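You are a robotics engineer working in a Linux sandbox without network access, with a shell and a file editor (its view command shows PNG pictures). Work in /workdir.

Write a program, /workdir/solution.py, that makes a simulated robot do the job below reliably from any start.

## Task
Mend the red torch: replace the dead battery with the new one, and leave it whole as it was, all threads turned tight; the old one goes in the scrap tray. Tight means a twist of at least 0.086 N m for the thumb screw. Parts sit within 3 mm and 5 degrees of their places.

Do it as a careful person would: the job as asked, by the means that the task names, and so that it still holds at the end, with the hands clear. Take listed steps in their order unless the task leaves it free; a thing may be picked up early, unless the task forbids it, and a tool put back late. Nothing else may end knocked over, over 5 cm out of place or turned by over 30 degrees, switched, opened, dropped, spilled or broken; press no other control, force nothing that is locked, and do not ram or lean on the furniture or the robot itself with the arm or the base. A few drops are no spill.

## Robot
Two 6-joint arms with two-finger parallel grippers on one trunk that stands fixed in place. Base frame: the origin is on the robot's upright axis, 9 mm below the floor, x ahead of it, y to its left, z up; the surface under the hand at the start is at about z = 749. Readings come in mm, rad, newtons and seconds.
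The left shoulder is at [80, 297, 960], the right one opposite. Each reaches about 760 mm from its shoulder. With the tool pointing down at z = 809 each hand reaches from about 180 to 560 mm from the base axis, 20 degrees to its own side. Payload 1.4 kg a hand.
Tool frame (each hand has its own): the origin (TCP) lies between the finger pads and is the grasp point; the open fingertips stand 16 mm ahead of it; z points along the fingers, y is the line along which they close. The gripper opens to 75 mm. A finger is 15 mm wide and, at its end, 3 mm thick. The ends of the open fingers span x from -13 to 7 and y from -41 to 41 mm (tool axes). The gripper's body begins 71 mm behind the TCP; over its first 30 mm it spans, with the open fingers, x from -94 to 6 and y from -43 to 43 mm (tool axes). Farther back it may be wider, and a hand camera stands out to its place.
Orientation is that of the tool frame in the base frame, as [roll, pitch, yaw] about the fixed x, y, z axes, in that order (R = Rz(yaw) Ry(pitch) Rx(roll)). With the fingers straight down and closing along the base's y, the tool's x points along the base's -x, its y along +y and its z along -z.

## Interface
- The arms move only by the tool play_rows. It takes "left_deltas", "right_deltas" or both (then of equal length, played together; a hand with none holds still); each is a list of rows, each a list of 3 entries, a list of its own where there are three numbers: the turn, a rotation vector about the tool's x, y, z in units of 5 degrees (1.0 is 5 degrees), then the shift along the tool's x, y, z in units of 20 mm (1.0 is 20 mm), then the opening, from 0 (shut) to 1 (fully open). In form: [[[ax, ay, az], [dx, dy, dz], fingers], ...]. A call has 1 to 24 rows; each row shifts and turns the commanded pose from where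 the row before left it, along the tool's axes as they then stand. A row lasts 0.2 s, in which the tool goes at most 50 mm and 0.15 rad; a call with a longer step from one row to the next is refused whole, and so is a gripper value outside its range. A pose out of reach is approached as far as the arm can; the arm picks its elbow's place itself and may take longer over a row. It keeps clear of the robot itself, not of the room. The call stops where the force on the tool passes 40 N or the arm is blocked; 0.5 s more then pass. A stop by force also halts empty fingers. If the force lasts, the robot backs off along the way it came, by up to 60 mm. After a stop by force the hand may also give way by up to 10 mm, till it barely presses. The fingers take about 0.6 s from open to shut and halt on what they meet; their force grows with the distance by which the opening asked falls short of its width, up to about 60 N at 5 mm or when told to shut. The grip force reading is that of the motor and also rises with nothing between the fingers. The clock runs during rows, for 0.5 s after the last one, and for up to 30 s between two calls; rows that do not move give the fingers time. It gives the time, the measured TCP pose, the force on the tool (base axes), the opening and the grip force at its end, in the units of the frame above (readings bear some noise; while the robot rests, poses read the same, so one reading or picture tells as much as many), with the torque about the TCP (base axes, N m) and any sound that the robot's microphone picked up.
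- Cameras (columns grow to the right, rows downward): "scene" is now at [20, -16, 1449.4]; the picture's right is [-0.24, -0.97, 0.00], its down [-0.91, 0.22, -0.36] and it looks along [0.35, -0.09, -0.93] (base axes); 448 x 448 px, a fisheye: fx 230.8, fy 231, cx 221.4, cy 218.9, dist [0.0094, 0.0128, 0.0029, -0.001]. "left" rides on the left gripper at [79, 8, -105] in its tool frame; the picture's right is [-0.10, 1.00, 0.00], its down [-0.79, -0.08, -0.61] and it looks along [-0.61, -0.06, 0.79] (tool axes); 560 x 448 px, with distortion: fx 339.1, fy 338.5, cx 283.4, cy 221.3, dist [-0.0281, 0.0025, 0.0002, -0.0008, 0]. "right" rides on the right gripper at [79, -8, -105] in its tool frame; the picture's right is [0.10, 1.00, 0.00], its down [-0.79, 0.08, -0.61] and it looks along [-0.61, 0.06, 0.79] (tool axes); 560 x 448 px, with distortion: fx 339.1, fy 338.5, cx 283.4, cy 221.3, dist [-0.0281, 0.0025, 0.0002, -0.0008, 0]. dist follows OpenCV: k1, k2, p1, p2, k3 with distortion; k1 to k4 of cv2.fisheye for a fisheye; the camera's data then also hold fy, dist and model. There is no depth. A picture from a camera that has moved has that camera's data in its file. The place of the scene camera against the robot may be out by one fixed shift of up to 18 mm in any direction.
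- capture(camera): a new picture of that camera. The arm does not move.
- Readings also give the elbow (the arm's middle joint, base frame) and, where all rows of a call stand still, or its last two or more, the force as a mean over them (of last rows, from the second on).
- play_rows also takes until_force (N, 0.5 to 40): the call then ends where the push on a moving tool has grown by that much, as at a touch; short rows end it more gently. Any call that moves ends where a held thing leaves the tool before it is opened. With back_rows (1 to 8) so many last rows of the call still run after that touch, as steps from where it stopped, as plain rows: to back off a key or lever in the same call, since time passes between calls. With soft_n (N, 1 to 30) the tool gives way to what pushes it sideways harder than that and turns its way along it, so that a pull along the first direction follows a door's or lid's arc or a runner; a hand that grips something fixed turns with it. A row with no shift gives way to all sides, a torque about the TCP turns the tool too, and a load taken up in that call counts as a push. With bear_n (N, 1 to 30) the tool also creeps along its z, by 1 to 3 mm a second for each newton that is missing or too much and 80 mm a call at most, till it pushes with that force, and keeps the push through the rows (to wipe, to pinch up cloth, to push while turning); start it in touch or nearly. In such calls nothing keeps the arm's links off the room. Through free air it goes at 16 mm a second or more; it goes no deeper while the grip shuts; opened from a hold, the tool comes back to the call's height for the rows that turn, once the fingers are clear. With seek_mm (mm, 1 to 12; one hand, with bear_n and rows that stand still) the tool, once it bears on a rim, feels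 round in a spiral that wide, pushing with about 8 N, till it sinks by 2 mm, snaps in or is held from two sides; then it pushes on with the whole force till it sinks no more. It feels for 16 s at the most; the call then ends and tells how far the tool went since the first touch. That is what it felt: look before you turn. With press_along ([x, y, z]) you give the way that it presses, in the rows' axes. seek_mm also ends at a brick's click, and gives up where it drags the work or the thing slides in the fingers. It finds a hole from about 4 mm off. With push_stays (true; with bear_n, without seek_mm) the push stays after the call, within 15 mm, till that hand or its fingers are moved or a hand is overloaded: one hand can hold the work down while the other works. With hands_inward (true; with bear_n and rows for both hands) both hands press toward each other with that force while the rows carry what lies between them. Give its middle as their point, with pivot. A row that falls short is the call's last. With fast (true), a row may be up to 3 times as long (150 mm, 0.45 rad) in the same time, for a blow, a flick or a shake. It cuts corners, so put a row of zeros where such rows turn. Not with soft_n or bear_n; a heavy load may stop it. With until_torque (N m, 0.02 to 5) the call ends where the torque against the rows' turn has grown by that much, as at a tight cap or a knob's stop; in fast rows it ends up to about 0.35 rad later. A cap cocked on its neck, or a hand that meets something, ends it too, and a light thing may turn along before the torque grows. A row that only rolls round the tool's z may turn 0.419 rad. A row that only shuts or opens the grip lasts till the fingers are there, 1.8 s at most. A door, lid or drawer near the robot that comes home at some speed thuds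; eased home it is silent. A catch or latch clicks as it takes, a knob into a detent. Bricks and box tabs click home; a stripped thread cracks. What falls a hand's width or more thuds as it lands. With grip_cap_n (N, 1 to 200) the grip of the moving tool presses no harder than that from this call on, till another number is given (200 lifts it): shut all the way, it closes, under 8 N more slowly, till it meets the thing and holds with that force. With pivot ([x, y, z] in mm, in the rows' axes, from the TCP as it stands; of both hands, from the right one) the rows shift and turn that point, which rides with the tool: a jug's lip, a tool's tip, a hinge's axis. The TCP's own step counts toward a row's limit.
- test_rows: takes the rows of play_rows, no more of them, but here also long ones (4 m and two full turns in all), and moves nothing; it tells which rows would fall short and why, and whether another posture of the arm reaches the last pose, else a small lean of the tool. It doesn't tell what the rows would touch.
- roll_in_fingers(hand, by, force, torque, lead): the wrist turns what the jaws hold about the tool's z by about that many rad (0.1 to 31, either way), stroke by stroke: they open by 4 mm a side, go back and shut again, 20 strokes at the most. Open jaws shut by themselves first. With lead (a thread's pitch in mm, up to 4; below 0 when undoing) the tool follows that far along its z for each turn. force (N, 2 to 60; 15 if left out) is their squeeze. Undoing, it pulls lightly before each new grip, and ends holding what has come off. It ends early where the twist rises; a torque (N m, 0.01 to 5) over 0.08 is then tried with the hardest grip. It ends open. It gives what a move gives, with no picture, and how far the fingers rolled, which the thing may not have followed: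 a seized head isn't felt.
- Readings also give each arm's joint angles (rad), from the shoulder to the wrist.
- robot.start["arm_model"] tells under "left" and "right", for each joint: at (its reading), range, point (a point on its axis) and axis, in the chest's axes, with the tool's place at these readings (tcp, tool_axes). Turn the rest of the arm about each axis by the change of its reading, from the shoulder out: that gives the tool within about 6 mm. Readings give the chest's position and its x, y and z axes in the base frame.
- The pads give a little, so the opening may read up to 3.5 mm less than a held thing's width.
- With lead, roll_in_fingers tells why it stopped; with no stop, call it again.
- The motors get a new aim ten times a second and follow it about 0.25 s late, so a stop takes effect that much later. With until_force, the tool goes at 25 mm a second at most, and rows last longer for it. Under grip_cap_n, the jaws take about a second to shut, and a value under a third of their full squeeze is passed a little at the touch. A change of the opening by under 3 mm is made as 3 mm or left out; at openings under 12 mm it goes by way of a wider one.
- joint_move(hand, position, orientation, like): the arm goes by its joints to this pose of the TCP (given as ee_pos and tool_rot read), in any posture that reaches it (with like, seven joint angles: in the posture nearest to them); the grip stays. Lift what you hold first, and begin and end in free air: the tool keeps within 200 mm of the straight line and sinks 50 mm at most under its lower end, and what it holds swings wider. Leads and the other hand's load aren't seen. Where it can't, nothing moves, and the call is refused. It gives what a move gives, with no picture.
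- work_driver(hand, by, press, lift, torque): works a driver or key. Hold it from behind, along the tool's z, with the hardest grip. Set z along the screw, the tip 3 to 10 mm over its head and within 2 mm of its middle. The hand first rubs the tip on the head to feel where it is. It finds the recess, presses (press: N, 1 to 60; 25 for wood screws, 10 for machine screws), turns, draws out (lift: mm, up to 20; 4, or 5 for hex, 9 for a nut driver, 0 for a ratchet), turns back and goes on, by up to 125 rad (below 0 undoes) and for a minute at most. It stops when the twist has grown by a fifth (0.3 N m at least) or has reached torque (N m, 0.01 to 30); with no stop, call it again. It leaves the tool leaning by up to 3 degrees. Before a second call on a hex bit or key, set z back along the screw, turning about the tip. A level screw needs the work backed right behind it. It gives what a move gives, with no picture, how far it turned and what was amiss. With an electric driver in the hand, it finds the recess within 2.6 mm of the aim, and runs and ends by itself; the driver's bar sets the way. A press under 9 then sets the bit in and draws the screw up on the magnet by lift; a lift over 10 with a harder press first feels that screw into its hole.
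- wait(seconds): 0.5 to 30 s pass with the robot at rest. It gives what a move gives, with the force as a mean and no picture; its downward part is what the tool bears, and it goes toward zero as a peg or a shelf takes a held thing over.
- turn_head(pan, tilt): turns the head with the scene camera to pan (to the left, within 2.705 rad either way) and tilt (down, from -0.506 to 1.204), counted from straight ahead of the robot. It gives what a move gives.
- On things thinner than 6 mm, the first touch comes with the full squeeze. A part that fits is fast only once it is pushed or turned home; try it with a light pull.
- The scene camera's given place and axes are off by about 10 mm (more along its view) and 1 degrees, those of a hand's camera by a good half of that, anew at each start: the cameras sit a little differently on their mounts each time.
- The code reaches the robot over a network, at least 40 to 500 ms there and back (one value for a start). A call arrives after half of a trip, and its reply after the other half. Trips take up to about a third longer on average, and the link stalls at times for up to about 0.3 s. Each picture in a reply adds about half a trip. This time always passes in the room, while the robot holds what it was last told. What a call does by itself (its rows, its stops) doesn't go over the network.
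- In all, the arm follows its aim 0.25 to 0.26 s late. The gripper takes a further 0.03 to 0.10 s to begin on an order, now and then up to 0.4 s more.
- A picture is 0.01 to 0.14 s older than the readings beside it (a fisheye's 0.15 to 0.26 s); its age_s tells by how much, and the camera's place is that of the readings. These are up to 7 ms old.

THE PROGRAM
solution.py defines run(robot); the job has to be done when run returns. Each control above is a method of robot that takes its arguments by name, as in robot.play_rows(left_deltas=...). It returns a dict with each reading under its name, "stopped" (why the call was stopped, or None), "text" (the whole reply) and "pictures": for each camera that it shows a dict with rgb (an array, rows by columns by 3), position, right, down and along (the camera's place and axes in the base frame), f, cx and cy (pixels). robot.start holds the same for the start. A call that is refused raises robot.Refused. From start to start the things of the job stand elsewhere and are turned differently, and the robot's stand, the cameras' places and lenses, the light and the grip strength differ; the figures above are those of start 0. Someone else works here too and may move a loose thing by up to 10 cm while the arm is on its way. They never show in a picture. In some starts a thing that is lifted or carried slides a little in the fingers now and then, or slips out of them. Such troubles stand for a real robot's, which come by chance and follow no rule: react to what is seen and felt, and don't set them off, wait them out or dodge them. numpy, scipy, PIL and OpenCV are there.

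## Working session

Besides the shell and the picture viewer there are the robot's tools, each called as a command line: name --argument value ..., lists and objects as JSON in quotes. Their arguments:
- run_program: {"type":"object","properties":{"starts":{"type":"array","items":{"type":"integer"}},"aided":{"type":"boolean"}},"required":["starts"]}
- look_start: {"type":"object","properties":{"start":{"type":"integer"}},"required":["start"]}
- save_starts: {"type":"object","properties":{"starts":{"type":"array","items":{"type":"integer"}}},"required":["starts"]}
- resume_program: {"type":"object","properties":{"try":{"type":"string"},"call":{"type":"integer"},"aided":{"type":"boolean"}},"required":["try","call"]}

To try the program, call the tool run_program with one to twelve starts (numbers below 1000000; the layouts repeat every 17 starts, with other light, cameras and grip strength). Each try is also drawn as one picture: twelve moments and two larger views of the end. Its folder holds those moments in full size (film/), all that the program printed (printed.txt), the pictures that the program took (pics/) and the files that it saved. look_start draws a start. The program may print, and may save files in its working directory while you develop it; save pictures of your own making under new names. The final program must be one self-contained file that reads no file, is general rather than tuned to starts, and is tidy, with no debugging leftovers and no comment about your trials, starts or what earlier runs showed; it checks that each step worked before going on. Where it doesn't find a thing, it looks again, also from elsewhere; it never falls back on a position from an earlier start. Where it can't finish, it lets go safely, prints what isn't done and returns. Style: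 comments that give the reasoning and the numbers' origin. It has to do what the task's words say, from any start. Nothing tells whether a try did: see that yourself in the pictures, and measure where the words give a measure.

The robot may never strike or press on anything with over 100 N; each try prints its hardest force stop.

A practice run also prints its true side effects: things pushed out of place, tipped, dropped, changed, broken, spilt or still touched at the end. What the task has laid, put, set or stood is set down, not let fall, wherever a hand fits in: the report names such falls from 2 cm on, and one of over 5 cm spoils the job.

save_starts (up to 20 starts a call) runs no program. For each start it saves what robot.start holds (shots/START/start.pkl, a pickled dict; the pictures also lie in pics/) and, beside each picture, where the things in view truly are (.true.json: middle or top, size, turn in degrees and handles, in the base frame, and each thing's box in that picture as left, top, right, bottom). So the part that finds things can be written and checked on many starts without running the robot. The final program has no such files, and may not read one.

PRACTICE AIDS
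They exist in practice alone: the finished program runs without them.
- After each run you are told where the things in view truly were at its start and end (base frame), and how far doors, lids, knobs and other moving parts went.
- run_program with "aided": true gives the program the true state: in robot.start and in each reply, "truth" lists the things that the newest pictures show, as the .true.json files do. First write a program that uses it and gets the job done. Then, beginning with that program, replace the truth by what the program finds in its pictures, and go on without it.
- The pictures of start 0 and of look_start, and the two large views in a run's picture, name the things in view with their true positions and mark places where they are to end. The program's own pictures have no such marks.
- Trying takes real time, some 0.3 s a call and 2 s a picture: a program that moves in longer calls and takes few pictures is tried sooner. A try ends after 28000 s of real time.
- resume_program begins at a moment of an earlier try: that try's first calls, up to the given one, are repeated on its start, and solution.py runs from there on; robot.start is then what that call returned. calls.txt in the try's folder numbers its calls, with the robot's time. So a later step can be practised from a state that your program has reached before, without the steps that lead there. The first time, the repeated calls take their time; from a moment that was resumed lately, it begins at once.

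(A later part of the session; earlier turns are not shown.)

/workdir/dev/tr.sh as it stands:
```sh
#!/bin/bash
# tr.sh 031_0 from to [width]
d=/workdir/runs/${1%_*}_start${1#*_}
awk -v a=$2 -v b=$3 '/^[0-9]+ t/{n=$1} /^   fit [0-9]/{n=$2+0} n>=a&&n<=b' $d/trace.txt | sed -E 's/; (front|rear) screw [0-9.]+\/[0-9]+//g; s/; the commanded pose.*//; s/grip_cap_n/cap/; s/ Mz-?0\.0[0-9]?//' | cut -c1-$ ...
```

```bash
cd /workdir && cat src/55*.py src/88*.py src/90*.py
```

```text
# ---------------------------------------------------------------------------------------------
# Finding the things and keeping track of them
# ---------------------------------------------------------------------------------------------

LYING = spread([1, 1, 0.3], [0.3, 0.3, 1])  # how well a thing just set down on the bench is known
SEATED = spread(0.05, 0.05)


class Bench:
    """Which points round the cradle have been seen to be bare bench, and where leaflets stand on it."""

    def __init__(self):
        self.grid = np.stack(np.meshgrid(np.arange(-440, 301, 10.0), np.arange(-300, 401, 10.0), [0.0]), -1)[:, :, 0]
        self.votes = np.zeros(self.grid.shape[:2])
        self.leaflets = []
        self.kept = []  # outlines that are kept free for setting the batteries down on their way

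    def note(self, belief, picture):
        view = belief.pose(picture.camera)
        X = apply(inv(view), self.grid)
        pixels = picture.project(X)
        seen = picture.shows(pixels) & (X[..., 2] > 20)
        seen[seen] = np.isinf(cast(belief.scene(view), unit(X[seen]))[0])
        # Most of what lies near the cradle is bench. Shadows change its brightness but not its hue.
        near = seen & (norm(self.grid) < 220)
        if near.sum() > 100:
            colour = np.log(picture.sample(pixels) + 5)
            colour -= np.median(colour[near], axis=0)
            alike = (np.ptp(colour, axis=-1) < 0.14) & (np.abs(colour.mean(-1)) < 0.7)
            self.votes += seen * np.where(alike, 1, -1)

    def cells(self, points):
        cell = np.clip(np.rint((points - self.grid[0, 0])[..., :2] / 10) + 1, 0, np.array(self.votes.shape[::-1]) + 1)
        return cell[..., 1].astype(int), cell[..., 0].astype(int)

    def rule_out(self, T):
        """Keeps a place from being chosen again."""
        self.votes[norm((self.grid - T[:3, 3])[..., :2]) < 25] = 0

    def find_leaflets(self):
        """A leaflet shows as a long straight edge behind the torch, with bare bench before it and
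        beside its corners. The bench has room for two."""
        poses = np.array([shift(x, y) @ turn("z", yaw) for x in range(-620, 261, 10) for y in range(90, 330, 6)
                          for yaw in range(-24, 25, 3)])
        marks = np.array(list(itertools.product(range(-245, 246, 10), range(-25, 46, 10), [0])))
        signs = np.where((np.abs(marks[:, 0]) < 210) & (marks[:, 1] > 0), -1, 1)
        votes = np.pad(np.clip(self.votes, -2, 2) / 2, 1)
        scores = np.concatenate([votes[self.cells(apply(some, marks))] @ signs for some in np.array_split(poses, 50)])
        self.leaflets = []
        while scores.max() > 60 and len(self.leaflets) < 2:  # a corner alone scores about 80, a whole edge 300
            self.leaflets.append(poses[scores.argmax()])
            scores[np.abs(poses - self.leaflets[-1])[:, 0, 3] < 420] = 0

    def from_leaflets(self, points):
        """A lower bound on each point's distance from the nearest leaflet."""
        gaps = np.full(points.shape[:-1], np.inf)
        for T in self.leaflets:
            gaps = np.minimum(gaps, (apply(inv(T), points) @ LEAFLET.planes[:, :3].T + LEAFLET.planes[:, 3]).max(-1))
        return gaps

    def clearance(self, points, taken):
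        """The distance from each point to the nearest that is taken or isn't known to be bare."""
        bare = np.pad(np.uint8(self.votes > 0), 1)
        bare[self.cells(taken)] = 0
        return 10 * cv2.distanceTransform(bare, cv2.DIST_L2, 5)[self.cells(points)]

    def headroom(self, points):
        """How high to pass over each point: higher where something lies that has no model."""
        return np.where(np.pad(self.votes, 1)[self.cells(points)] < -1, 42, 18)


def add(belief, name, shape, T, sigma, parent="cradle"):
    belief.put(name, T, sigma, parent)
    belief.shape[name] = shape


def see(arm, knocked=False):
    """Takes a picture and fits the torch and what is fixed to the bench to it."""
    belief, picture = arm.belief, arm.look()
    if knocked:
        guesses = [belief.pose("body")] + [shift(x, 0, SPLIT) for x in range(0, 90, 14)]
        belief.refit(picture, "body", guesses, spread([5, 2, 1], [2, 1, 2]))
    names = ["cradle", "block", "body"]
    names += [name for name in ("cover", "clip", *SCREWS) if belief.rides_on(name, ["body"])]
    if belief.fit(picture, names) < 0.45:
        # In a posture unlike those seen so far the arm may be further off than the filter expects.
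        before = belief.cov.copy()
        belief.loosen(arm.hand, spread(6, 1))
        if belief.fit(picture, names, 0.55) < 0.55:
            belief.cov = before
    return picture


def jolted(belief):
    """The torch lies loose in its cradle: a touch can slide it along, or roll it a little."""
    x, doubt = belief.pose("body")[0, 3], spread([2, 1, 0.1], [0.8, 0.1, 0.6])
    if x < 20:  # its tail is between the cradle's cheeks
        belief.put("body", shift(x, 0, SPLIT), doubt, "cradle")
    else:
        belief.loosen("body", doubt)


def rest_pose(arm):
    """The arm drawn in and swung away from the other one, as far as the wall allows."""
    yaws = yaw_of(arm.base) + SIDE[arm.hand] * np.arange(25, -31, -5)
    poses = np.array([shift(*arm.shoulder[:2], 240) @ turn("z", yaw) @ shift(275) @ pointing(0, 15) for yaw in yaws])
    return poses[np.minimum(arm.room(poses), 8).argmax()]


def rest(arm):
    if norm((arm.pose - rest_pose(arm))[:3, 3]) > 40:
        arm.travel(rest_pose(arm), None if arm.held else FULL_OPENING)


def go(arm, T, jaws=None):
    """Travels with the other arm out of the way."""
    rest(arm.rig.other(arm))
    arm.travel(T, jaws)


def add_torch(belief):
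    add(belief, "body", BODY, shift(0, 0, SPLIT), spread([1, 1, 0.1], [0.5, 0.1, 0.5]))
    for name in ("cover", "lamp", "keeper", "dead battery"):
        add(belief, name, PARTS[name].shape, PARTS[name].seat, SEATED, "body")
    add(belief, "clip", CLIP, CLIP_SEAT, spread(0.3, 0.3), "cover")
    for name, T in SCREWS.items():
        add(belief, name, SCREW, T, spread(0.2, 0.1), "cover")
    # The block for the screws belongs to the same fixture as the cradle. The pictures have to bear this out.
    add(belief, "block", BLOCK, shift(-209.5, 95, 0), spread([2, 2, 0.2], [0.1, 0.1, 1]))


def find_torch(rig):
    """Finds the torch in the hand cameras, turning the hands to either side if need be."""
    belief = rig.belief
    pictures = [arm.look() for arm in rig.arms]
    for arm, picture in zip(rig.arms, pictures):
        # The fingers in a picture tell how the camera sits on its mount.
        belief.fit(picture, [arm.hand], shapes=[gripper(arm.hand, arm.opening, True)])

    def views():
        yield from pictures[::-1]
        for swing, arm in itertools.product((35, -70, 35), rig.arms):
            arm.move(arm.pose @ turn("z", swing))
            yield arm.look()

    for picture in views():
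        view = belief.pose(picture.camera)
        plane = inv(view) @ shift(0, 0, 740)  # the bench is within about 10 mm of that height
        score, seen = ranked(detect(picture, plane, WHOLE_TORCH, ((200, 750), (-450, 500)), belief.scene(view),
                                    spread([6, 6, 10], [2, 2, 3]), 3))[0]
        if score > 0.68:  # by chance, up to half of a model's edges find some edge in a picture
            T = view @ seen
            add(belief, "cradle", CRADLE, shift(*T[:3, 3]) @ turn("z", yaw_of(T)), spread(40, [0.05, 0.05, 10]), None)
            if belief.fit(picture, ["cradle"], shapes=[WHOLE_TORCH], near=[seen]) > 0.6:
                return add_torch(belief)
            del belief.shape["cradle"]
            belief.put("cradle", np.eye(4), spread(0, 0))
    raise Trouble("the torch is nowhere in sight")


def survey(rig):
    """Looks at the torch from several sides with each hand, which calibrates the arms."""
    belief = rig.belief
    for arm in rig.arms:
        rig.bench.note(belief, see(arm))
    for arm in rig.arms[::-1]:
        for point, distance, swing in (((-60, -90, 0), 360, -40), ((-90, -60, 0), 340, 35), ((-20, 0, 50), 210, 0)):
            go(arm, arm.view(np.array(point), distance, swing=swing))
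            rig.bench.note(belief, see(arm))
        if belief.sigma("body", arm.hand)[:3].max() > 1.5:
            raise Trouble(f"the {arm.hand} camera can't make out the torch")
        rig.bench.find_leaflets()


def standing(shape, T):
    """The turn T, shifted so that the shape is centred on the origin and touches z = 0."""
    X = np.vstack([solid.points for solid in placed(shape, T) if solid.outline])
    return shift(*-(X.min(0) + np.ptp(X, axis=0) * [0.5, 0.5, 0])) @ T


def label_side(picture, seen):
    """The new battery has the same outline upside down. Returns the turn, none or a half, that
    puts its red terminal where the picture has it, or None if its faces are seen edge on."""
    def evidence(twin):
        T = seen @ twin
        terminal = apply(T, TERMINAL)
        facing = ramp(-unit(terminal) @ T[:3, 2], 0.1, 0.4)
        column, row = np.clip(picture.project(terminal), 4, picture.size - 5).round().astype(int)
        return facing * (min(picture.fits[RED, row - 2:row + 3, column - 2:column + 3].max(), 0.6) - 0.3)

    worse, better = sorted((np.eye(4), shift(0, 0, 28.5) @ turn("x", 180)), key=evidence)
    return better if evidence(better) - evidence(worse) > 0.15 else None


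def spot(rig, picture, name, shape, around, fallen=False):
    """Searches a picture for a thing near the pose 'around'. One that has fallen may lie on any
    face or lean, on the bench, in the torch or on top of it."""
    belief = rig.belief
    view = belief.pose(picture.camera)
    others = belief.scene(view, [other for other in belief.shape if belief.rides_on(other, [name])])
    region = around[:2, 3:] + (160 if fallen else 250) * BOTH

    def plausible(score, T):
        """A thing rests on something, nothing sinks into the bench or a battery, and what lay flat
        seldom tips. Of two ways round that look alike, the one that it had is likelier."""
        gap = min(shape.gap(apply(inv(T) @ P, other.skin)) for other, P in others)
        height = apply(view @ T, shape.points)[:, 2].min()
        score *= ramp(min(gap, height), 60, 6) * ramp(min(gap if "battery" in name else 0, height), -35, -5)
        score *= 0.87 if lies_flat(around) and not lies_flat(view @ T) else 1
        return score + 0.03 * (inv(around) @ view @ T)[0, 0], T

    def search(postures, heights, doubt, count):
        return ranked(plausible(score, T @ P) for P in postures for height in heights
                      for score, T in detect(picture, inv(view) @ shift(0, 0, height), Shape(placed(shape, P)),
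                                             region, others, doubt, count))

    faces = [np.eye(4)] + [standing(shape, turn(*how)) for how in (("x", 90), ("y", 90), ("y", -90)) if fallen]
    score, seen = search(faces, [0], spread([4, 4, 2], [1, 1, 5]), 6)[0]
    dev_spot(name, [(score, view @ seen)])  #DEV
    face = max(faces, key=lambda P: P[2, :3] @ (view @ seen)[2, :3])
    foot = view @ seen @ inv(face)
    T, doubt = shift(*foot[:2, 3]) @ turn("z", yaw_of(foot)) @ face, LYING * [8, 8, 1, 1, 1, 4]
    if fallen and score < 0.85:
        leans = [(0, roll) for roll in range(-60, 91, 30)] + list(itertools.product((-20, 20), (0, 90)))
        postures = [standing(shape, turn("y", pitch) @ turn("x", roll)) for pitch, roll in leans]
        matches = search(postures, (0, 22, 44), spread([4, 4, 8], 7), 3)  # the bench, the bay's floor, the rim
        # A box at the wrong roll has much the same outline, so the best are tried at other rolls too.
        middle, seat = shift(*shape.skin.mean(0)), belief.pose("body", picture.camera) @ PARTS[name].seat
        guesses = [T @ middle @ turn("x", roll) @ inv(middle) for _, T in matches[:6] for roll in range(-60, 91, 30)]
        guesses += [seat @ shift(x, 0, z) for x in (-8, 0, 8) for z in (0, 6, 14)]
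        best = ranked(plausible(*try_pose(picture, shape, T, spread(5, 6), others)) for T in guesses)[0]
        dev_spot(name, [(best[0], view @ best[1])])  #DEV
        if best[0] > max(score + 0.05, 0.8):
            (score, seen), T, doubt = best, view @ best[1], spread(8, 5)
    twin = label_side(picture, seen) if shape is BATTERY and fallen else np.eye(4)
    # The more poses are tried, the better a wrong one fits, and a corner alone fits either way round.
    cut_off = not picture.shows(picture.project(apply(seen, shape.points))).all()
    if score < (0.78 if cut_off else 0.68 if fallen else 0.6) or twin is None:
        return False
    add(belief, name, shape, T @ twin, SEATED)
    belief.loosen(name, doubt, inv(face @ twin))
    explained = norm(rig.bench.grid - T[:3, 3]) < norm(shape.points).max() + 25
    rig.bench.votes[explained] = np.maximum(rig.bench.votes[explained], 0)
    return belief.fit(picture, [name], near=[seen @ twin]) > 0.5


def find(rig, name, shape, around, fallen=False):
    """Looks for a thing with both hands, first at 'around' from several sides, then all over the bench."""
    here = around[:3, 3] * [1, 1, 0]
    elsewhere = [np.array([x, y, 0.0]) for x in (-220, 0, 200) for y in (-130, 110)]
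    elsewhere.sort(key=lambda point: norm(point - here))
    for point, swing in [(here, swing) for swing in (0, 35, -35)] + [(point, 0) for point in elsewhere]:
        for arm in sorted(rig.arms, key=lambda a: norm(a.shoulder - point)):
            T = arm.view(point, 280 if fallen else 320, swing=swing)
            if not arm.held and arm.room(T) > 0:
                go(arm, T, FULL_OPENING)
                if spot(rig, see(arm, fallen), name, shape, shift(*(point - here)) @ around, fallen):
                    return
    raise Trouble(f"the {name} is nowhere in sight")
# ---------------------------------------------------------------------------------------------
# When something has gone wrong
# ---------------------------------------------------------------------------------------------

def carrier(name):
    return "cover" if name in (*SCREWS, "clip") else "body"


def empty_hand(arm):
    """Leaves a held part where it is if that is its seat, or else sets it down at a safe place."""
    rig, belief, name = arm.rig, arm.belief, arm.held
    if name == "body":
        let_go(arm, "cradle", spread(2, 2))
    elif norm(off_seat(belief, name)[:3]) < 8:
        let_go(arm, carrier(name), spread(1, 1))
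    elif name in SCREWS:
        Knob(rig, name).insert("block", BLOCK_TOP)
    else:
        belief.load[arm.hand] = PARTS[name].weight
        arm.press(raised(arm.pose, 15), 0 * UP)
        watch(arm)
        set_down(arm, place_nearby(arm))


def set_right(rig, name):
    """Gets a fallen part to lie flat on the bench, a quarter turn at a time."""
    for _ in range(5):
        if lies_flat(rig.belief.pose(name)) or name == "dead battery" and in_tray(rig.belief, name):
            return
        move = fetch(rig, name)
        set_down(move.arm, move.goal)
        dev_true(name.split()[0])  #DEV
    raise Trouble(f"the {name} doesn't lie flat")


def reseat_torch(rig, within):
    """Puts the torch back in its cradle if it has slid forward by more than 'within'."""
    belief, arm, part = rig.belief, rig.left, PARTS["body"]
    waist = (part.grip[0], 0, part.grip[1])
    for _ in range(3):
        slid = belief.pose("body")[0, 3]
        dev_say("slid", slid)  #DEV
        if slid < within:
            return
        go(arm, raised(over(arm, waist), 60), FULL_OPENING)
        see(arm)
        arm.settle(raised(over(arm, waist), 40), 2)
        T = over(arm, waist)
        arm.settle(T, 1.5)
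        grasp = inv(belief.pose("body")) @ T
        take_hold(Move(arm, grasp, grasp, None, part, FULL_OPENING), "body")
        fitting, lift = Fitting(arm, "cradle", shift(0, 0, SPLIT)), 16 if slid > 20 else 4
        for T in (raised(T, lift), fitting.tool(lift, 3), fitting.tool(2, 3)):
            arm.press(T, 0 * UP)
        arm.press(fitting.tool(2), np.array([-3.0, 0, 0]))
        arm.press(fitting.tool(-4), np.array([-2.0, 0, 0]))
        let_go(arm, "cradle", spread(2, 2))
        see(arm, True)
        jolted(belief)
    raise Trouble("the torch doesn't go back into its cradle")


def free_hands(rig):
    """Sets down what the hands hold, notes what they have lost, and lifts them off the work."""
    belief = rig.belief
    for arm in rig.arms:
        if arm.held and holding(arm):
            empty_hand(arm)
        elif arm.held:
            rig.lost.add(arm.held)
            belief.attach(arm.held, "cradle", LYING)
            arm.held, belief.load[arm.hand] = None, 0.0
        if "body" in belief.shape and arm.pose[2, 3] < 130:
            arm.grip(max(arm.jaws, min(arm.opening + 8, FULL_OPENING)))
            arm.move(raised(arm.pose, 50))
        arm.relax()


def recover(rig):
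    """Gets to a state from which a step can begin anew: the hands empty, the torch in its cradle,
    and each loose part found and the right way up."""
    belief = rig.belief
    free_hands(rig)
    for name in sorted(rig.lost):
        if name == "body":
            see(rig.left, True)
        else:
            find(rig, name, PARTS[name].shape, belief.pose(name), True)
            if norm(off_seat(belief, name)) < 8:  # it has dropped in, and may stick there
                belief.attach(name, carrier(name), spread(1, 1))
        dev_true(name.split()[0], "body")  #DEV
        rig.lost.remove(name)
    if "body" in belief.shape:
        # A torch that has to be put back first is rid of all that has fallen onto it.
        slid = belief.pose("body")[0, 3] > 8
        for name in PARTS:
            loose = name != "body" and belief.parent.get(name) == "cradle"
            if loose and (slid or as_it_lies(name, belief.pose(name))[2]):
                set_right(rig, name)
        reseat_torch(rig, 8)
# ---------------------------------------------------------------------------------------------
# The job
# ---------------------------------------------------------------------------------------------

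def prepare(rig):
    belief = rig.belief
    if "body" not in belief.shape:
        find_torch(rig)
    survey(rig)
    if belief.sigma("block", "cradle")[:2].max() > 1:  # no picture has shown its edges
        find(rig, "block", BLOCK, belief.pose("block"))
    # Both are sought first on the lens's side of the cradle; the block takes up the other side.
    for name, shape, around in (("tray", TRAY, shift(190, -60, 0)), ("new battery", BATTERY, shift(170, 60, 0))):
        if name not in belief.shape:
            find(rig, name, shape, around)


STEPS = [
    ("find the torch, the tray and the new battery", prepare),
    *((f"take the {name} out", remove_screw, name) for name in SCREWS),
    ("lift the cover off", put_aside, "cover", unseat_cover),
    ("take the side lamp out", put_aside, "lamp", unseat_lamp),
    ("take the battery's keeper off", put_aside, "keeper", unseat_keeper),
    ("put the dead battery in the scrap tray", scrap, "dead battery"),
    ("fit the new battery", fit_battery, "new battery"),
    ("snap the keeper on", fit_keeper, "keeper"),
    ("put the side lamp back", lay_in, "lamp", unseat_lamp, PEG),
    ("put the cover back", lay_in, "cover", unseat_cover, 13),
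    ("snap the handle's clip on", fit_clip, "clip"),
    *((f"put the {name} back", fit_screw, name) for name in SCREWS),
    *((f"tighten the {name}", tighten_screw, name) for name in SCREWS),
    ("leave the torch in its cradle as it lay", reseat_torch, 1.5),
]


def withdraw(rig):
    free_hands(rig)
    if "body" in rig.belief.shape:
        for arm in rig.arms:
            rest(arm)


def attempt(rig, what, step, *arguments, remedy=recover):
    """Tries a step up to eight times. A fit that breaks down on a poor picture counts as a failed try."""
    for tries in range(8):
        try:
            if tries:
                remedy(rig)
            step(rig, *arguments)
            return True
        except (Trouble, ValueError, cv2.error) as trouble:
            print(f"Trying to {what}: {trouble}.")
            dev_trouble(trouble, tries)  #DEV
    return False


def work(rig, steps):
    """Does the steps in their order. Returns those that are left undone."""
    for k, step in enumerate(steps):
        if not attempt(rig, *step):
            return [what for what, *_ in steps[k:]]
        dev_step(step[0])  #DEV
    return []


def run(robot):
    rig = Rig(robot)
    undone = work(rig, STEPS)
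    if not attempt(rig, "take the hands away", withdraw, remedy=free_hands):
        undone.append("take the hands away")
    print(f"Not done: {'; '.join(undone)}." if undone else "The torch is mended.")
```

```bash
cd /workdir && cat src/85*.py src/87*.py; cat dev/t.sh; cat dev/x_one.py; cat dev/dry.py
```

```text
# ---------------------------------------------------------------------------------------------
# Taking the torch apart
# ---------------------------------------------------------------------------------------------

def check_drawn(arm, start, height):
    """Checks that the held part is that high over its seat. If the torch has come along, it is set down again."""
    name = arm.held
    if drawn_out(arm) < height:
        arm.press(start, 0 * UP, 4)
        let_go(arm, "body", SEATED)
        arm.belief.put(name, PARTS[name].seat, SEATED, "body")
        raise Trouble(f"the {name} sticks")
    if name != "keeper":  # it is black, and so is the battery under it
        watch(arm)


def draw(arm, height):
    start = arm.intent[0]
    arm.press(raised(start, height), 0 * UP, 4)
    check_drawn(arm, start, 8)


def unseat_cover(move, name):
    """Lifting the cover prises the clip off the body's half of the handle; it stays on the cover's."""
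    take_hold(move, name)
    move.arm.belief.loosen("clip", spread(1.5, 1.5))
    draw(move.arm, 45)


def unseat_lamp(move, name):
    take_hold(move, name)
    draw(move.arm, 25)


def unseat_keeper(move, name):
    """The keeper's peg holds more than the torch weighs, so it is rocked off like a tooth while
    the fingertips press on the battery."""
    arm, belief = move.arm, move.arm.belief
    T = raised(belief.pose(name) @ move.grasp, -2.5)
    arm.grip(27)
    arm.press(T, -8 * UP)
    take_hold(move, name, 60)
    pivot = belief.pose("body") @ PARTS[name].seat
    arm.rig.sounds.clear()
    for angle in (5, 9, -6, 14, -9):
        arm.press(pivot @ turn("y", -angle) @ inv(pivot) @ T, -8 * UP)
        if arm.rig.heard("pop"):
            break
    arm.press(T, 0 * UP)
    draw(arm, 25)


class Helper:
    """A hand that presses the torch into its cradle with shut fingertips while the other hand
    works on a part. It takes one of the spots (in the torch's frame, the best first)."""

    def __init__(self, worker, name, spots, force):
        self.arm = arm = worker.rig.other(worker)
        self.push = -force * UP
        belief, space, points = arm.belief, Space(arm.rig, []), hand_points(arm.hand, 0)
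        space.things += [(belief.shape[name], inv(raised(belief.pose(name), h))) for h in (25, 50)]
        other_hand, surface = gripper(worker.hand, round(PARTS[name].width), False), worker.surface((0, 25, 50))

        def merit(T):
            X, q = apply(T, points), arm.joints(T)[0]
            apart = min(other_hand.gap(apply(inv(raised(worker.pose, h)), X)) for h in (-15, 0, 20, 40))
            command = arm.base @ forward(arm.hand, q + arm.give(q) @ self.push)[0]
            return min(arm.room(T), 10 + arm.room(command) / 3, apart, arm.apart(T, worker.pose, False) / 3,
                       3 * space.gap(X[points[:, 2] < -10]), 15)

        # The hand lies low and on its side, so that it passes under the other one.
        ways = itertools.product((58, 50, 43), (90, 110, 70), apply(belief.pose("body"), spots),
                                 sorted(range(-48, 49, 8), key=abs), (1, -1))
        self.pose = max((shift(*p) @ pointing(bearing(p - arm.shoulder) + swing, lean) @ turn("z", side * roll)
                         @ shift(0, 0, -TIP) for lean, roll, p, swing, side in ways), key=merit)
        dev_say("hold", merit(self.pose), self.pose)  #DEV
        if merit(self.pose) < -4:
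            raise Trouble("there is no room to hold the torch down")
        # It waits far enough back to stay clear of the other hand's camera.
        self.away = max((shift(x, 0, up) @ self.pose @ shift(0, 0, -back)
                         for back, x, up in itertools.product((70, 100, 130), (0, -25, 25), (30, 14, 0))),
                        key=lambda T: min(surface.query(apply(T, points))[0].min(), 50 + arm.room(T), 50))

    @contextlib.contextmanager
    def pressing(self):
        arm, T = self.arm, self.pose
        arm.travel(self.away, 0)
        try:
            see(arm)
            arm.move(raised(T, 14))
            see(arm)
            arm.settle(raised(T, 8), 1.5)
            for share in (1, 0.85, 0.7, 0.55):  # the command lies far below the tool, where the trunk may bar it
                with contextlib.suppress(Trouble):
                    arm.press(T, share * self.push)
                    break
            yield
        finally:
            arm.press(raised(T, 12), 0 * UP, 15)
            arm.move(self.away)


def unseat_battery(move, name):
    """The battery sits tighter than the torch weighs, so the other hand presses on the bulkhead."""
    arm, helper = move.arm, Helper(move.arm, name, [(22, 2, 14)], 15)
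    take_hold(move, name)
    with helper.pressing():
        T = arm.pose
        for height in (10, 20, 30, 45, 60, 75, 90):
            arm.press(raised(T, height), 0 * UP, 4)
            if arm.pose[2, 3] > T[2, 3] + 34:
                break
    check_drawn(arm, T, 25)


def put_aside(rig, name, unseat):
    """Moves a part from the torch to the bench, clear of the places where the batteries will change hands."""
    belief = rig.belief
    if lies_flat(belief.pose(name)):
        return
    rig.bench.kept = []
    for battery, goals, care in (("dead battery", tray_places(belief), 1),
                                 ("new battery", [belief.pose("body") @ BATTERY_SEAT], 8)):
        with contextlib.suppress(Trouble):
            rig.bench.kept += [apply(move.goal, BATTERY.skin) for move in plan(rig, battery, goals, care, [name])]
    move = fetch(rig, name, unseat=unseat)
    set_down(move.arm, move.goal)


def tray_places(belief):
    return [belief.pose("tray") @ shift(0, 0, 4) @ turn("z", yaw) for yaw in (0, 180)]


def in_tray(belief, name):
    X = belief.skin(name, "tray")
    return (np.abs(X).max(0) < (68, 46, 52)).all() and X[:, 2].min() < 8


def scrap(rig, name):
    belief = rig.belief
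    for _ in range(3):
        if in_tray(belief, name):
            return
        move = fetch(rig, name, tray_places(belief), unseat=unseat_battery)
        set_down(move.arm, move.goal, "tray")
    raise Trouble(f"the {name} doesn't stay in the tray")
# ---------------------------------------------------------------------------------------------
# Putting the torch together
# ---------------------------------------------------------------------------------------------

def sits(arm, name, within=2.0):
    """Looks whether a part is on its seat, and well inside the 3 mm and 5 degrees that are allowed."""
    belief, seat = arm.belief, PARTS[name].seat
    jolted(belief)
    belief.loosen(name, spread(1, 1))
    picture = see(arm)

    def share(guess, doubt, enough=np.inf):
        belief.put(name, guess, spread(doubt, doubt), "body")
        return belief.fit(picture, [name], enough)

    # A free fit can drift along the line of sight, so it has to be clearly better than the seat itself.
    guesses = (seat, 0.3, 0.07), (seat, 1.2, 0), (belief.value[name], 1.2, 0)
    _, guess, doubt = ranked((share(guess, doubt) + favour, guess, doubt) for guess, doubt, favour in guesses)[0]
    found = share(guess, doubt, 0.5) >= 0.5
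    miss = off_seat(belief, name)
    dev_say("off seat", name, found, miss)  #DEV
    return found and norm(miss[:3]) < within and norm(miss[3:]) < 1.8 * within


def bring_in(rig, name, unseat, rim, ahead=0.0):
    """Fetches a part, from the torch itself if it sits badly there, and starts it into its seat."""
    seat = shift(ahead) @ PARTS[name].seat
    fitting = Fitting(fetch(rig, name, [rig.belief.pose("body") @ seat], 8, unseat).arm, "body", seat)
    fitting.enter(rim)
    return fitting


def lay_in(rig, name, unseat, rim, within=2.0):
    """Puts a part on its seat, where it can catch from the height 'rim' down. Returns the arm that did it."""
    fitting = bring_in(rig, name, unseat, rim)
    arm = fitting.arm
    fitting.sink(-2, within + 2)
    arm.press(fitting.tool(0), -3 * UP, 4)
    let_go(arm, "body", SEATED)
    if not sits(arm, name, within):
        raise Trouble(f"the {name} isn't on its seat")
    return arm


def over(arm, point):
    """The most upright pose that puts the fingertips on a point of the torch."""
    tip = arm.belief.pose("body") @ shift(*point)
    poses = (tip @ pointing(0, lean) @ shift(0, 0, -TIP) for lean in range(0, 45, 4))
    return max(poses, key=lambda T: min(arm.room(T), 15))


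def press_home(arm, T):
    """Pushes down with the fingertips at T, harder each time, till a catch snaps in."""
    see(arm)
    arm.settle(raised(T, 12), 1)
    arm.rig.sounds.clear()
    for force in (6, 10, 14, 18, 23, 28):  # push fits are stated to take 5 to about 25 N
        arm.press(T, -force * UP, 4)
        if arm.rig.heard("snap"):
            break
    arm.press(raised(T, 10), 0 * UP, 12)
    return arm.rig.heard("snap")


def fit_battery(rig, name):
    """Goes in black end first, as the dead one lay: down the middle of the bay, then along its
    rear wall, past the contacts. It is let go before a fingertip can wedge beside it in the bay,
    and pushed home from above."""
    fitting = bring_in(rig, name, unseat_battery, 31, 0.85)  # the bay's depth, and its middle from the seat
    arm = fitting.arm
    over_rim = apply(inv(rig.belief.pose("body")) @ fitting.tool(0), hand_points(arm.hand, 44))[:, 2].min()
    for height in (15, 7, 0):
        arm.press(fitting.tool(max(height, 3 - over_rim), -2), 0 * UP, 4)
    dev_say("battery", over_rim, fitting.height)  #DEV
    let_go(arm, "body", spread(1, 2))
    arm, T = rig.left, over(rig.left, (-22, 0, 11.4))
    go(arm, raised(T, 30), 16)
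    press_home(arm, T)
    arm.move(raised(T, 40), jaws=60)
    if not sits(arm, name):
        raise Trouble(f"the {name} isn't down in its bay")


def fit_keeper(rig, name):
    rig.sounds.clear()
    arm = lay_in(rig, name, unseat_keeper, PEG, 4)
    snapped = rig.heard("snap")
    if not snapped:
        T = over(arm, (-87, 0, 22.4))
        arm.move(raised(T, 22), jaws=13)  # a fingertip on either side of the peg
        snapped = press_home(arm, T)
        arm.move(raised(T, 40), jaws=50)
    if not (sits(arm, name, 3) and snapped):
        raise Trouble(f"the {name} doesn't snap on")


def clip_offset(arm):
    """How far along the cover's handle the clip lies from its seat. Its sides are lost in the
    shadows there, so this goes by the stretch of red that it hides."""
    go(arm, raised(over(arm, CLIP_TOP), 40), 50)
    picture, along, offsets = see(arm), np.arange(-52, 53), np.arange(-28, 29)
    X = apply(arm.belief.pose("cover", picture.camera) @ shift(*CLIP_TOP), [(x - 1.5, 0, 2) for x in along])
    red = Picture.colour_fits(picture.sample(picture.project(X[None])))[RED] > 0.3
    agreement = (red == (np.abs(along - offsets[:, None]) > 27.5)).mean(1)
    dev_say("clip", agreement.max(), offsets[agreement.argmax()])  #DEV
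    if agreement.max() < 0.75:
        arm.rig.lost.add("clip")
        raise Trouble("the clip has come off the handle")
    return offsets[agreement == agreement.max()].mean()


def fit_clip(rig, name):
    """The clip rides loose on the cover's half of the handle. It is slid against each of two ribs
    there, to drop between them. Pressing it home would tip the torch, so the other hand holds that down."""
    belief = rig.belief
    fallen = belief.parent[name] == "cradle"
    offset = 0 if fallen else clip_offset(rig.left)
    if not fallen:
        belief.put(name, shift(offset, 0, 2.5) @ CLIP_SEAT, spread(1, 1), "cover")
    arm = fetch(rig, name, [belief.pose("body") @ CLIP_SEAT], 8).arm
    fitting = Fitting(arm, "body", CLIP_SEAT)
    if fallen:
        fitting.enter(17)
    rig.sounds.clear()
    with Helper(arm, name, [(x, -8, COVER_TOP + 1) for x in (-40, 0, -70, 30)], 12).pressing():
        for sweep in range(5):
            for force in (0.5, 4, 0.5):
                arm.press(fitting.tool(2, np.copysign(8, -offset) * (-1) ** sweep), -force * UP, 3)
            if sweep and abs(fitting.offset[0]) < 5:  # a rib has held it back
                break
        arm.press(fitting.tool(2), -5 * UP)
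        open_jaws(arm, "cover", spread(1, 1))
        T, snapped = over(arm, CLIP_TOP), rig.heard("snap")
        arm.move(raised(T, 18))
        if not snapped:
            arm.grip(6)
            snapped = press_home(arm, T)
    belief.put(name, CLIP_SEAT, spread(0.5, 0.5), "cover")
    jolted(belief)
    if not (snapped and abs(clip_offset(arm)) < 6):
        raise Trouble("the clip doesn't snap on")
#!/bin/bash
/workdir/dev/tr.sh $1 $2 $3 400 | sed -E "s/[(),']//g; s/ t[0-9]+//; s/ +/ /g; s/cradle [0-9.]+\/[0-9]+ (\[[^]]*\]).*/cr \1/; s/ z[0-9.]+//; s/(^| |\[)(-?)0\./\1\2./g" | grep -v 'not in view cradle' | if [ -z "$R" ]; then sed -E "s/ r\[[^]]*\]//"; else cat; fi | cut -c1-${4:-120}
def main(rig,b,L,R):
    if DEV.n: attempt(rig,'recover',recover,remedy=free_hands)
    work(rig,STEPS[DEV.step:DEV.step+1]);L.look();dev_true('battery','keeper','lamp','cover','body')
"""kinematic dry run of the whole job: python3 dev/dry.py [shift seed] [starts]"""
exec(open('/workdir/dev/lib.py').read())
SEED=int(sys.argv[1]);starts=[int(a) for a in sys.argv[2:]] or [0,170,1,2,3,4,5,6,176,7,8,9,179,213,10,180,11,12,13,14,184,15,16,220]
class G: pass
def dev_say(*a):
    if a[0]=='hold': G.hold.append(round(a[1]))
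    if os.environ.get('V'): builtins.print(*a)
def dev_true(*a): pass
def check(arm):
    b=arm.belief;T=arm.pose;H=hand_points(arm.hand,round(arm.opening));X=apply(T,H);L=apply(T,b.skin(arm.held,arm.hand)) if arm.held else X[:0];A=np.vstack([X,L])
    for k,v in (('leaf',arm.rig.bench.from_leaflets(A).min()),('wall',370-A[:,0].max()),('room',arm.room(T)),('links',arm.apart(T,arm.rig.other(arm).pose,False)),('apart',norm((T-arm.rig.other(arm).pose)[:3,3])-300),('body',Space(arm.rig,[arm.hand]).gap(X[H[:,2]<-10]))):
        if G.step==1 and k in('room','wall'): continue
        if k=='apart':
            if v>0 or 'travel' not in [f.name for f in traceback.extract_stack()]: continue
            o=arm.rig.other(arm);v=norm(X[:,None]-apply(o.pose,hand_points(o.hand,round(o.opening)))).min()
        if v<G.worst.get(k,(1e9,))[0]: G.worst[k]=(v,G.step,arm.hand[0]+'/'+[f.name for f in traceback.extract_stack() if f.name not in('check','drive','<lambda>','move','press','settle')][-1][:8])
    if os.environ.get('W')==str(G.step)+arm.hand[0] and 'travel' in [f.name for f in traceback.extract_stack()]:
        o=arm.rig.other(arm);builtins.print(ff(T[:3,3],0),'z',ff(T[:3,2],1),'wrist',ff(apply(T,WRIST),0),'other',ff(o.pose[:3,3],0),ff(apply(o.pose,WRIST),0),'d',round(norm(X[:,None]-apply(o.pose,hand_points(o.hand,round(o.opening)))).min()),'room',round(arm.room(T)),'leaf',round(min(99,arm.rig.bench.from_leaflets(A).min())),'q',ff(arm.joints(T)[0],0))
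    if os.environ.get('B'):
        for n,sh in b.shape.items():
            if not b.rides_on(n,[arm.hand]) and (g:=sh.gap(apply(inv(b.pose(n)),X[H[:,2]<-10])))<3: builtins.print(G.step,arm.hand,n,round(g,1),ff(T[:3,3],0),ff(b.pose(n)[:3,3],0))
        if G.step>1 and arm.room(T)<-14: builtins.print(G.step,arm.hand,'room',ff(T[:3,3],0),'q',ff(arm.joints(T)[0],0),round(arm.joints(T)[1]),ff(apply(b.value['cradle']@T,HAND_BALLS[:,:3])[:,0]-HAND_BALLS[:,3],0))
def drive(self,points,**o):
    for T,push,jaws in points:
        q=self.aim(T,-self.belief.load[self.hand]*UP)
        if jaws is not None: self.jaws=jaws
        for P in line(self.read,forward(self.hand,q)[0],25,8):
            self.belief.read[self.hand]=self.command=P
            if not self.held: self.belief.opening[self.hand]=self.jaws
            check(self)
    self.intent=points[-1][:2]
Arm.drive=drive;Arm.relax=lambda s:None
def grip(self,jaws,force=None): self.jaws=jaws;self.belief.opening[self.hand]=jaws or G.w
Arm.grip=grip;Arm.twist=0.2;Rig.heard=lambda *a:True
Arm.follow=lambda self,poses,jaws=None:self.drive([(T,0*UP,jaws) for T in poses])
_th=take_hold
def take_hold(move,name,squeeze=None): G.w=move.part.width;_th(move,name,squeeze)
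fetch.__defaults__=(None,1,take_hold)
see=lambda *a:None;watch=see;sits=lambda arm,name,*a:arm.belief.put(name,PARTS[name].seat,SEATED,arm.belief.parent[name]) or True
clip_offset=lambda arm:go(arm, raised(over(arm, CLIP_TOP), 40), 50) or 0
def unmoved(arm,name):
    b=arm.belief
    if SEED and name==G.victim and G.step>=7 and b.parent[name]=='cradle' and sys._getframe(1).f_code.co_name in('reach_for','lower'):
        G.victim=None;P=b.pose(name)
        for _ in range(30):
            d=G.rng.uniform(60,100)*turn('z',G.rng.uniform(0,360))[:2,0];b.put(name,shift(*d)@P@turn('z',G.rng.uniform(-20,20)),LYING,'cradle');X=b.skin(name,'cradle')
            if Space(arm.rig,[name,'left','right']).gap(X)>12 and X[:,1].min()>-235 and X[:,0].max()<325: G.moved=name+' to '+ff(b.pose(name)[:2,3],0);return False
        b.put(name,P,LYING,'cradle')
    return True
drawn_out=lambda arm:Fitting(arm,'body',PARTS[arm.held].seat).height
def look(self): self.belief.value[self.name]=self.seat(self.belief.parent[self.name]);self.screw=self.belief.pose(self.name)
Knob.look=look
_sd=set_down
def set_down(arm,goal,onto=None):
    if not onto: G.places.append(arm.held[0]+arm.hand[0].upper()+ff(to_vector(goal)[[0,1]]/10,0).replace(' ',','))
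    _sd(arm,goal,onto)
_pn=place_nearby
def place_nearby(arm): G.places.append('NEARBY');return _pn(arm)

def one(s):
    rig=fake(s);b=rig.belief;G.worst={};G.hold=[];G.places=[];G.step=1;G.rng=np.random.default_rng([s,SEED]);G.moved='';err=''
    G.victim=os.environ.get('VICTIM') or G.rng.choice(['cover','lamp','keeper','new battery','dead battery'])
    for h in SIDE: b.value[h+' sag']*=0;b.value[h+' trim']*=0
    try:
        lf,rig.bench.leaflets=rig.bench.leaflets,[]
        for arm in rig.arms[::-1]:
            for point,distance,swing in (((-60,-90,0),360,-40),((-90,-60,0),340,35),((-20,0,50),210,0)):
                T=arm.view(np.array(point),distance,swing=swing);rig.bench.leaflets=lf;go(arm,T)
        for G.step,(what,f,*a) in enumerate(STEPS[1:11 if SEED else None],2):
            if SEED and G.step<4: b.put(a[0],SOCKETS[a[0]],LYING,'block')
            else: f(rig,*a)
        withdraw(rig)
    except Trouble as e: err=f' !!! {G.step} {e}'
    lim=dict(links=35,leaf=10,wall=5,room=-12,apart=45,body=2)
    if SEED: lim=dict(links=25,leaf=8,wall=0,room=-20,apart=30,body=-2)
    if SEED and not err and all(v>=lim[k] for k,(v,_,_) in G.worst.items()): return
    return (f"{s} {G.moved} " if SEED else f"{s} {' '.join(G.places)} h{G.hold} ")+' '.join(f'{k}{v:.0f}@{st}{h}' for k,(v,st,h) in G.worst.items() if v<lim[k])+err
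with multiprocessing.Pool(2) as p:
    for r in p.imap(one,starts): r and builtins.print(r,flush=True)
```

```bash
cd /workdir && grep -a SNAP runs/082_start522/trace.txt; dev/t.sh 082_522 345 400 200 | head -90
```

```text
== SNAP 24 1 torch, the tray and the new battery (71 s)
== SNAP 85 2 front screw out (208 s)
== SNAP 161 3 rear screw out (355 s)
== SNAP 178 4 cover off (386 s)
== SNAP 196 5 side lamp out (408 s)
== SNAP 221 6 battery's keeper off (439 s)
== SNAP 253 7 dead battery in the scrap tray (498 s)
== SNAP 308 8 new battery (576 s)
== SNAP 345 9 keeper on (620 s)
== SNAP 406 trouble (727 s)
== SNAP 412 trouble (749 s)
== SNAP 415 trouble (762 s)
== SNAP 419 trouble (773 s)
== SNAP 419 end (773 s)
 fit 345l .94 cr [-.3 .3 .1 -.0 -.0 .0]
 fit 345l .90 keeper .90/80 [.2 .0 .3 -.1 .0 -.0]
 > off seat keeper True .2 -.0 .2 .0 -.0 -.0
== SNAP 345 9 keeper on 620 s
 > plan lamp left 0 0 0 0 0 30 4 0 0
346 L7 tip[-92.3 149.3 40.1] push[-.0 -.1 .7] o63.3 g0 
 fit 347l .84 cr [.4 .2 -.6 .1 -.0 .0]
 fit 347l .07 NO lamp .07/184 [-.0 -2.3 -.1 -.0 .0 -.2]
 spot lamp .36 [-69 252 0 1 l0]
348 L7 tip[-126.7 130.2 138.3] push[.1 -.0 -.9] Mz-0.11 o75.0 g0 
 fit 349l .90 body .90/196 [-.2 1.4 .1 -.8 .4 .2]
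 fit 349l .90 cr [-.0 1.4 -.7 .2 .1 .2]
 spot lamp 1.01 [-30 82 -1 4 l0]
 fit 349l .98 lamp .98/85 [-.4 -.0 -.2 -.0 .1 .2]
 > plan lamp left 0 24 0 0 0 36 4 0 0
350 L8 tip[-21.4 82.6 44.7] push[.3 .1 -.8] o63.0 g0 
 fit 351l .80 cr [-1.1 -1.3 .9 -.2 .0 -.2]
 fit 351l .98 lamp .98/149 [.6 -.4 -.5 .0 .3 .1]
352 L2 tip[-22.4 82.4 14.9] push[.0 .0 .1] o63.0 g0 
 fit 353l .35 NO cr [-.5 -.4 -.1 .1 -.1 -.1]
 fit 353l .52 NO cr [-1.5 -.4 .1 .2 -.3 -.3]
 fit 353l .94 lamp .94/178 [.2 .4 -.4 -.0 -.3 .1]
354 L2 tip[-21.6 82.9 2.9] push[.0 -.1 .1] o63.0 g0 
355 L2 cap=30 tip[-22.3 73.9 1.4] push[-.1 1.0 .2] o33.3 g29 
356 L3 tip[-24.7 69.9 57.2] push[.0 .5 1.1] o33.3 g28 
357 L5 tip[12.1 2.8 88.6] push[-.0 -.2 -.5] o33.3 g29 
 fit 358l .29 NO cr [-.1 -.9 -.3 -.1 .1 .1]
 fit 358l .30 NO cr [-.2 -.9 -.4 -.2 .7 .2]
 fit 358l .13 NO lamp .43/118 [-1.7 .1 -.7 .0 -.7 -.1]
 fit 358l .19 NO lamp .57/121 [-2.5 .1 -.4 .5 -.5 -.7]
 fit 358l .13 NO lamp .43/118 [-1.7 .1 -.7 .0 -.7 -.1]
359 L2 tip[16.3 2.3 78.2] push[.7 .0 -3.4] o33.3 g29 
360 L1 tip[15.8 3.5 78.2] push[.7 .0 -3.5] o33.3 g28 
361 L1 tip[16.0 3.0 78.1] push[.6 .0 -3.4] o33.3 g28 
362 L1 tip[15.8 3.2 78.0] push[.6 .1 -3.4] o33.3 g29 
 fit 363l .27 NO cr [-.1 -.9 -.6 -.1 .1 .1]
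 fit 363l .29 NO cr [-.2 -.9 -.5 .7 .6 .4]
 fit 363l .32 NO lamp .42/118 [-1.7 .1 -.8 .0 -.9 -.1]
 fit 363l .37 NO lamp .49/114 [-2.8 .2 -.3 .9 -.7 -.3]
 fit 363l .32 NO lamp .42/118 [-1.7 .1 -.8 .0 -.9 -.1]
364 L1 tip[15.9 3.0 77.7] push[1.2 .2 -4.5] o33.3 g28 
365 L1 tip[16.2 2.3 77.6] push[1.2 .1 -4.4] o33.3 g28 
366 L1 tip[16.3 2.2 77.4] push[1.3 .2 -4.3] o33.3 g28 
367 L1 tip[16.5 2.2 77.5] push[.9 .2 -4.1] o33.3 g28 
 > hover 6.1 1.1 21.0 .5 -1.6 -.1
368 L1 tip[16.4 2.3 77.4] push[.6 .1 -3.0] o33.3 g28 
369 L1 tip[15.9 3.0 77.5] push[.3 .0 -2.9] o33.3 g28 
370 L1 tip[16.0 2.6 77.4] push[.3 .1 -2.9] o33.3 g28 
371 L1 tip[15.9 3.0 77.5] push[.3 .1 -2.9] o33.3 g28 
 fit 372l .28 NO cr [-.4 -1.0 -.9 -.1 .1 .0]
 fit 372l .29 NO cr [-1.0 -1.0 -1.1 .3 .9 .2]
 fit 372l .24 NO lamp .40/118 [-1.7 .0 -.7 .0 -.6 -.1]
 fit 372l .27 NO lamp .47/118 [-1.9 .0 -1.5 .6 -10.2 -.3]
 fit 372l .24 NO lamp .40/118 [-1.7 .0 -.7 .0 -.6 -.1]
373 L1 tip[16.2 2.4 77.0] push[.8 .2 -3.8] o33.3 g28 
374 L1 tip[16.1 2.9 76.9] push[.8 .2 -3.8] o33.0 g28 
375 L1 tip[16.3 2.6 76.9] push[.7 .2 -3.7] o33.0 g28 
376 L1 tip[16.2 2.4 76.8] push[.5 .1 -3.6] Mz-0.1 o33.0 g28 
 > hover 5.8 1.3 20.3 .5 -1.8 .0
377 L3 tip[16.4 2.5 76.5] push[2.6 .5 -8.3] o33.0 g28 
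 > down 20.05
378 L24 tip[16.7 2.7 77.7] push[-.9 -.5 -.4] o33.0 g28 
379 L3 tip[17.2 2.2 76.5] push[2.7 .3 -8.2] Mz-0.13 o33.0 g28 
 > rubbed 20.04
380 L1 tip[16.9 1.2 77.2] push[.9 .4 -3.9] o33.0 g28 
381 L1 tip[16.8 1.8 77.1] push[.9 .4 -3.9] o33.0 g28 
382 L1 tip[16.8 1.6 77.1] push[.3 .3 -3.5] o33.0 g28 
383 L1 tip[16.8 1.4 77.0] push[.4 .1 -3.5] o33.0 g28 
 fit 384l .34 NO cr [-.8 -1.4 -1.2 -.1 .1 -.1]
 fit 384l .36 NO cr [-1.7 -1.5 -1.5 .1 1.0 -.2]
 fit 384l .32 NO lamp .44/115 [-1.5 .0 -.7 .0 -.1 -.1]
 fit 384l .36 NO lamp .49/116 [-2.9 .2 1.0 .4 10.0 -.1]
 fit 384l .32 NO lamp .44/115 [-1.5 .0 -.7 .0 -.1 -.1]
385 L2 tip[16.9 2.0 77.0] push[.9 .2 -4.6] o33.0 g27 
386 L2 tip[16.8 2.0 76.6] push[.7 .1 -4.3] o33.0 g27 
387 L2 tip[16.9 1.7 76.6] push[.7 .1 -4.3] o33.0 g28 
388 L2 tip[16.9 1.8 76.6] push[.7 .1 -4.3] o33.0 g28 
 > hover 6.9 1.9 21.9 .8 -2.1 -.0
389 L1 tip[17.0 1.6 76.8] push[.1 -.0 -3.1] o33.0 g27 
390 L1 tip[17.0 1.6 76.8] push[.1 -.0 -3.1] o33.0 g27 
391 L1 tip[17.1 2.1 76.8] push[.2 .0 -3.2] o33.0 g28 
392 L1 tip[17.1 2.1 76.8] push[.2 .0 -3.2] o33.0 g28 
 fit 393l .33 NO cr [-1.0 -.8 -1.4 -.1 .1 -.1]
 fit 393l .32 NO cr [-2.3 -.9 -1.9 -.1 1.1 -.1]
 fit 393l .34 NO lamp .46/117 [-1.5 .1 -.7 .0 .0 -.1]
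 fit 393l .37 NO lamp .50/115 [-1.6 .2 -1.5 .5 -9.4 -.0]
 fit 393l .34 NO lamp .46/117 [-1.5 .1 -.7 .0 .0 -.1]
394 L2 tip[16.9 2.9 76.9] push[1.0 .2 -4.6] o33.0 g27 
395 L2 tip[17.5 1.5 76.6] push[.9 .2 -4.4] o33.0 g28 
396 L2 tip[17.2 2.0 76.5] push[.8 .1 -4.3] o33.0 g28 
```

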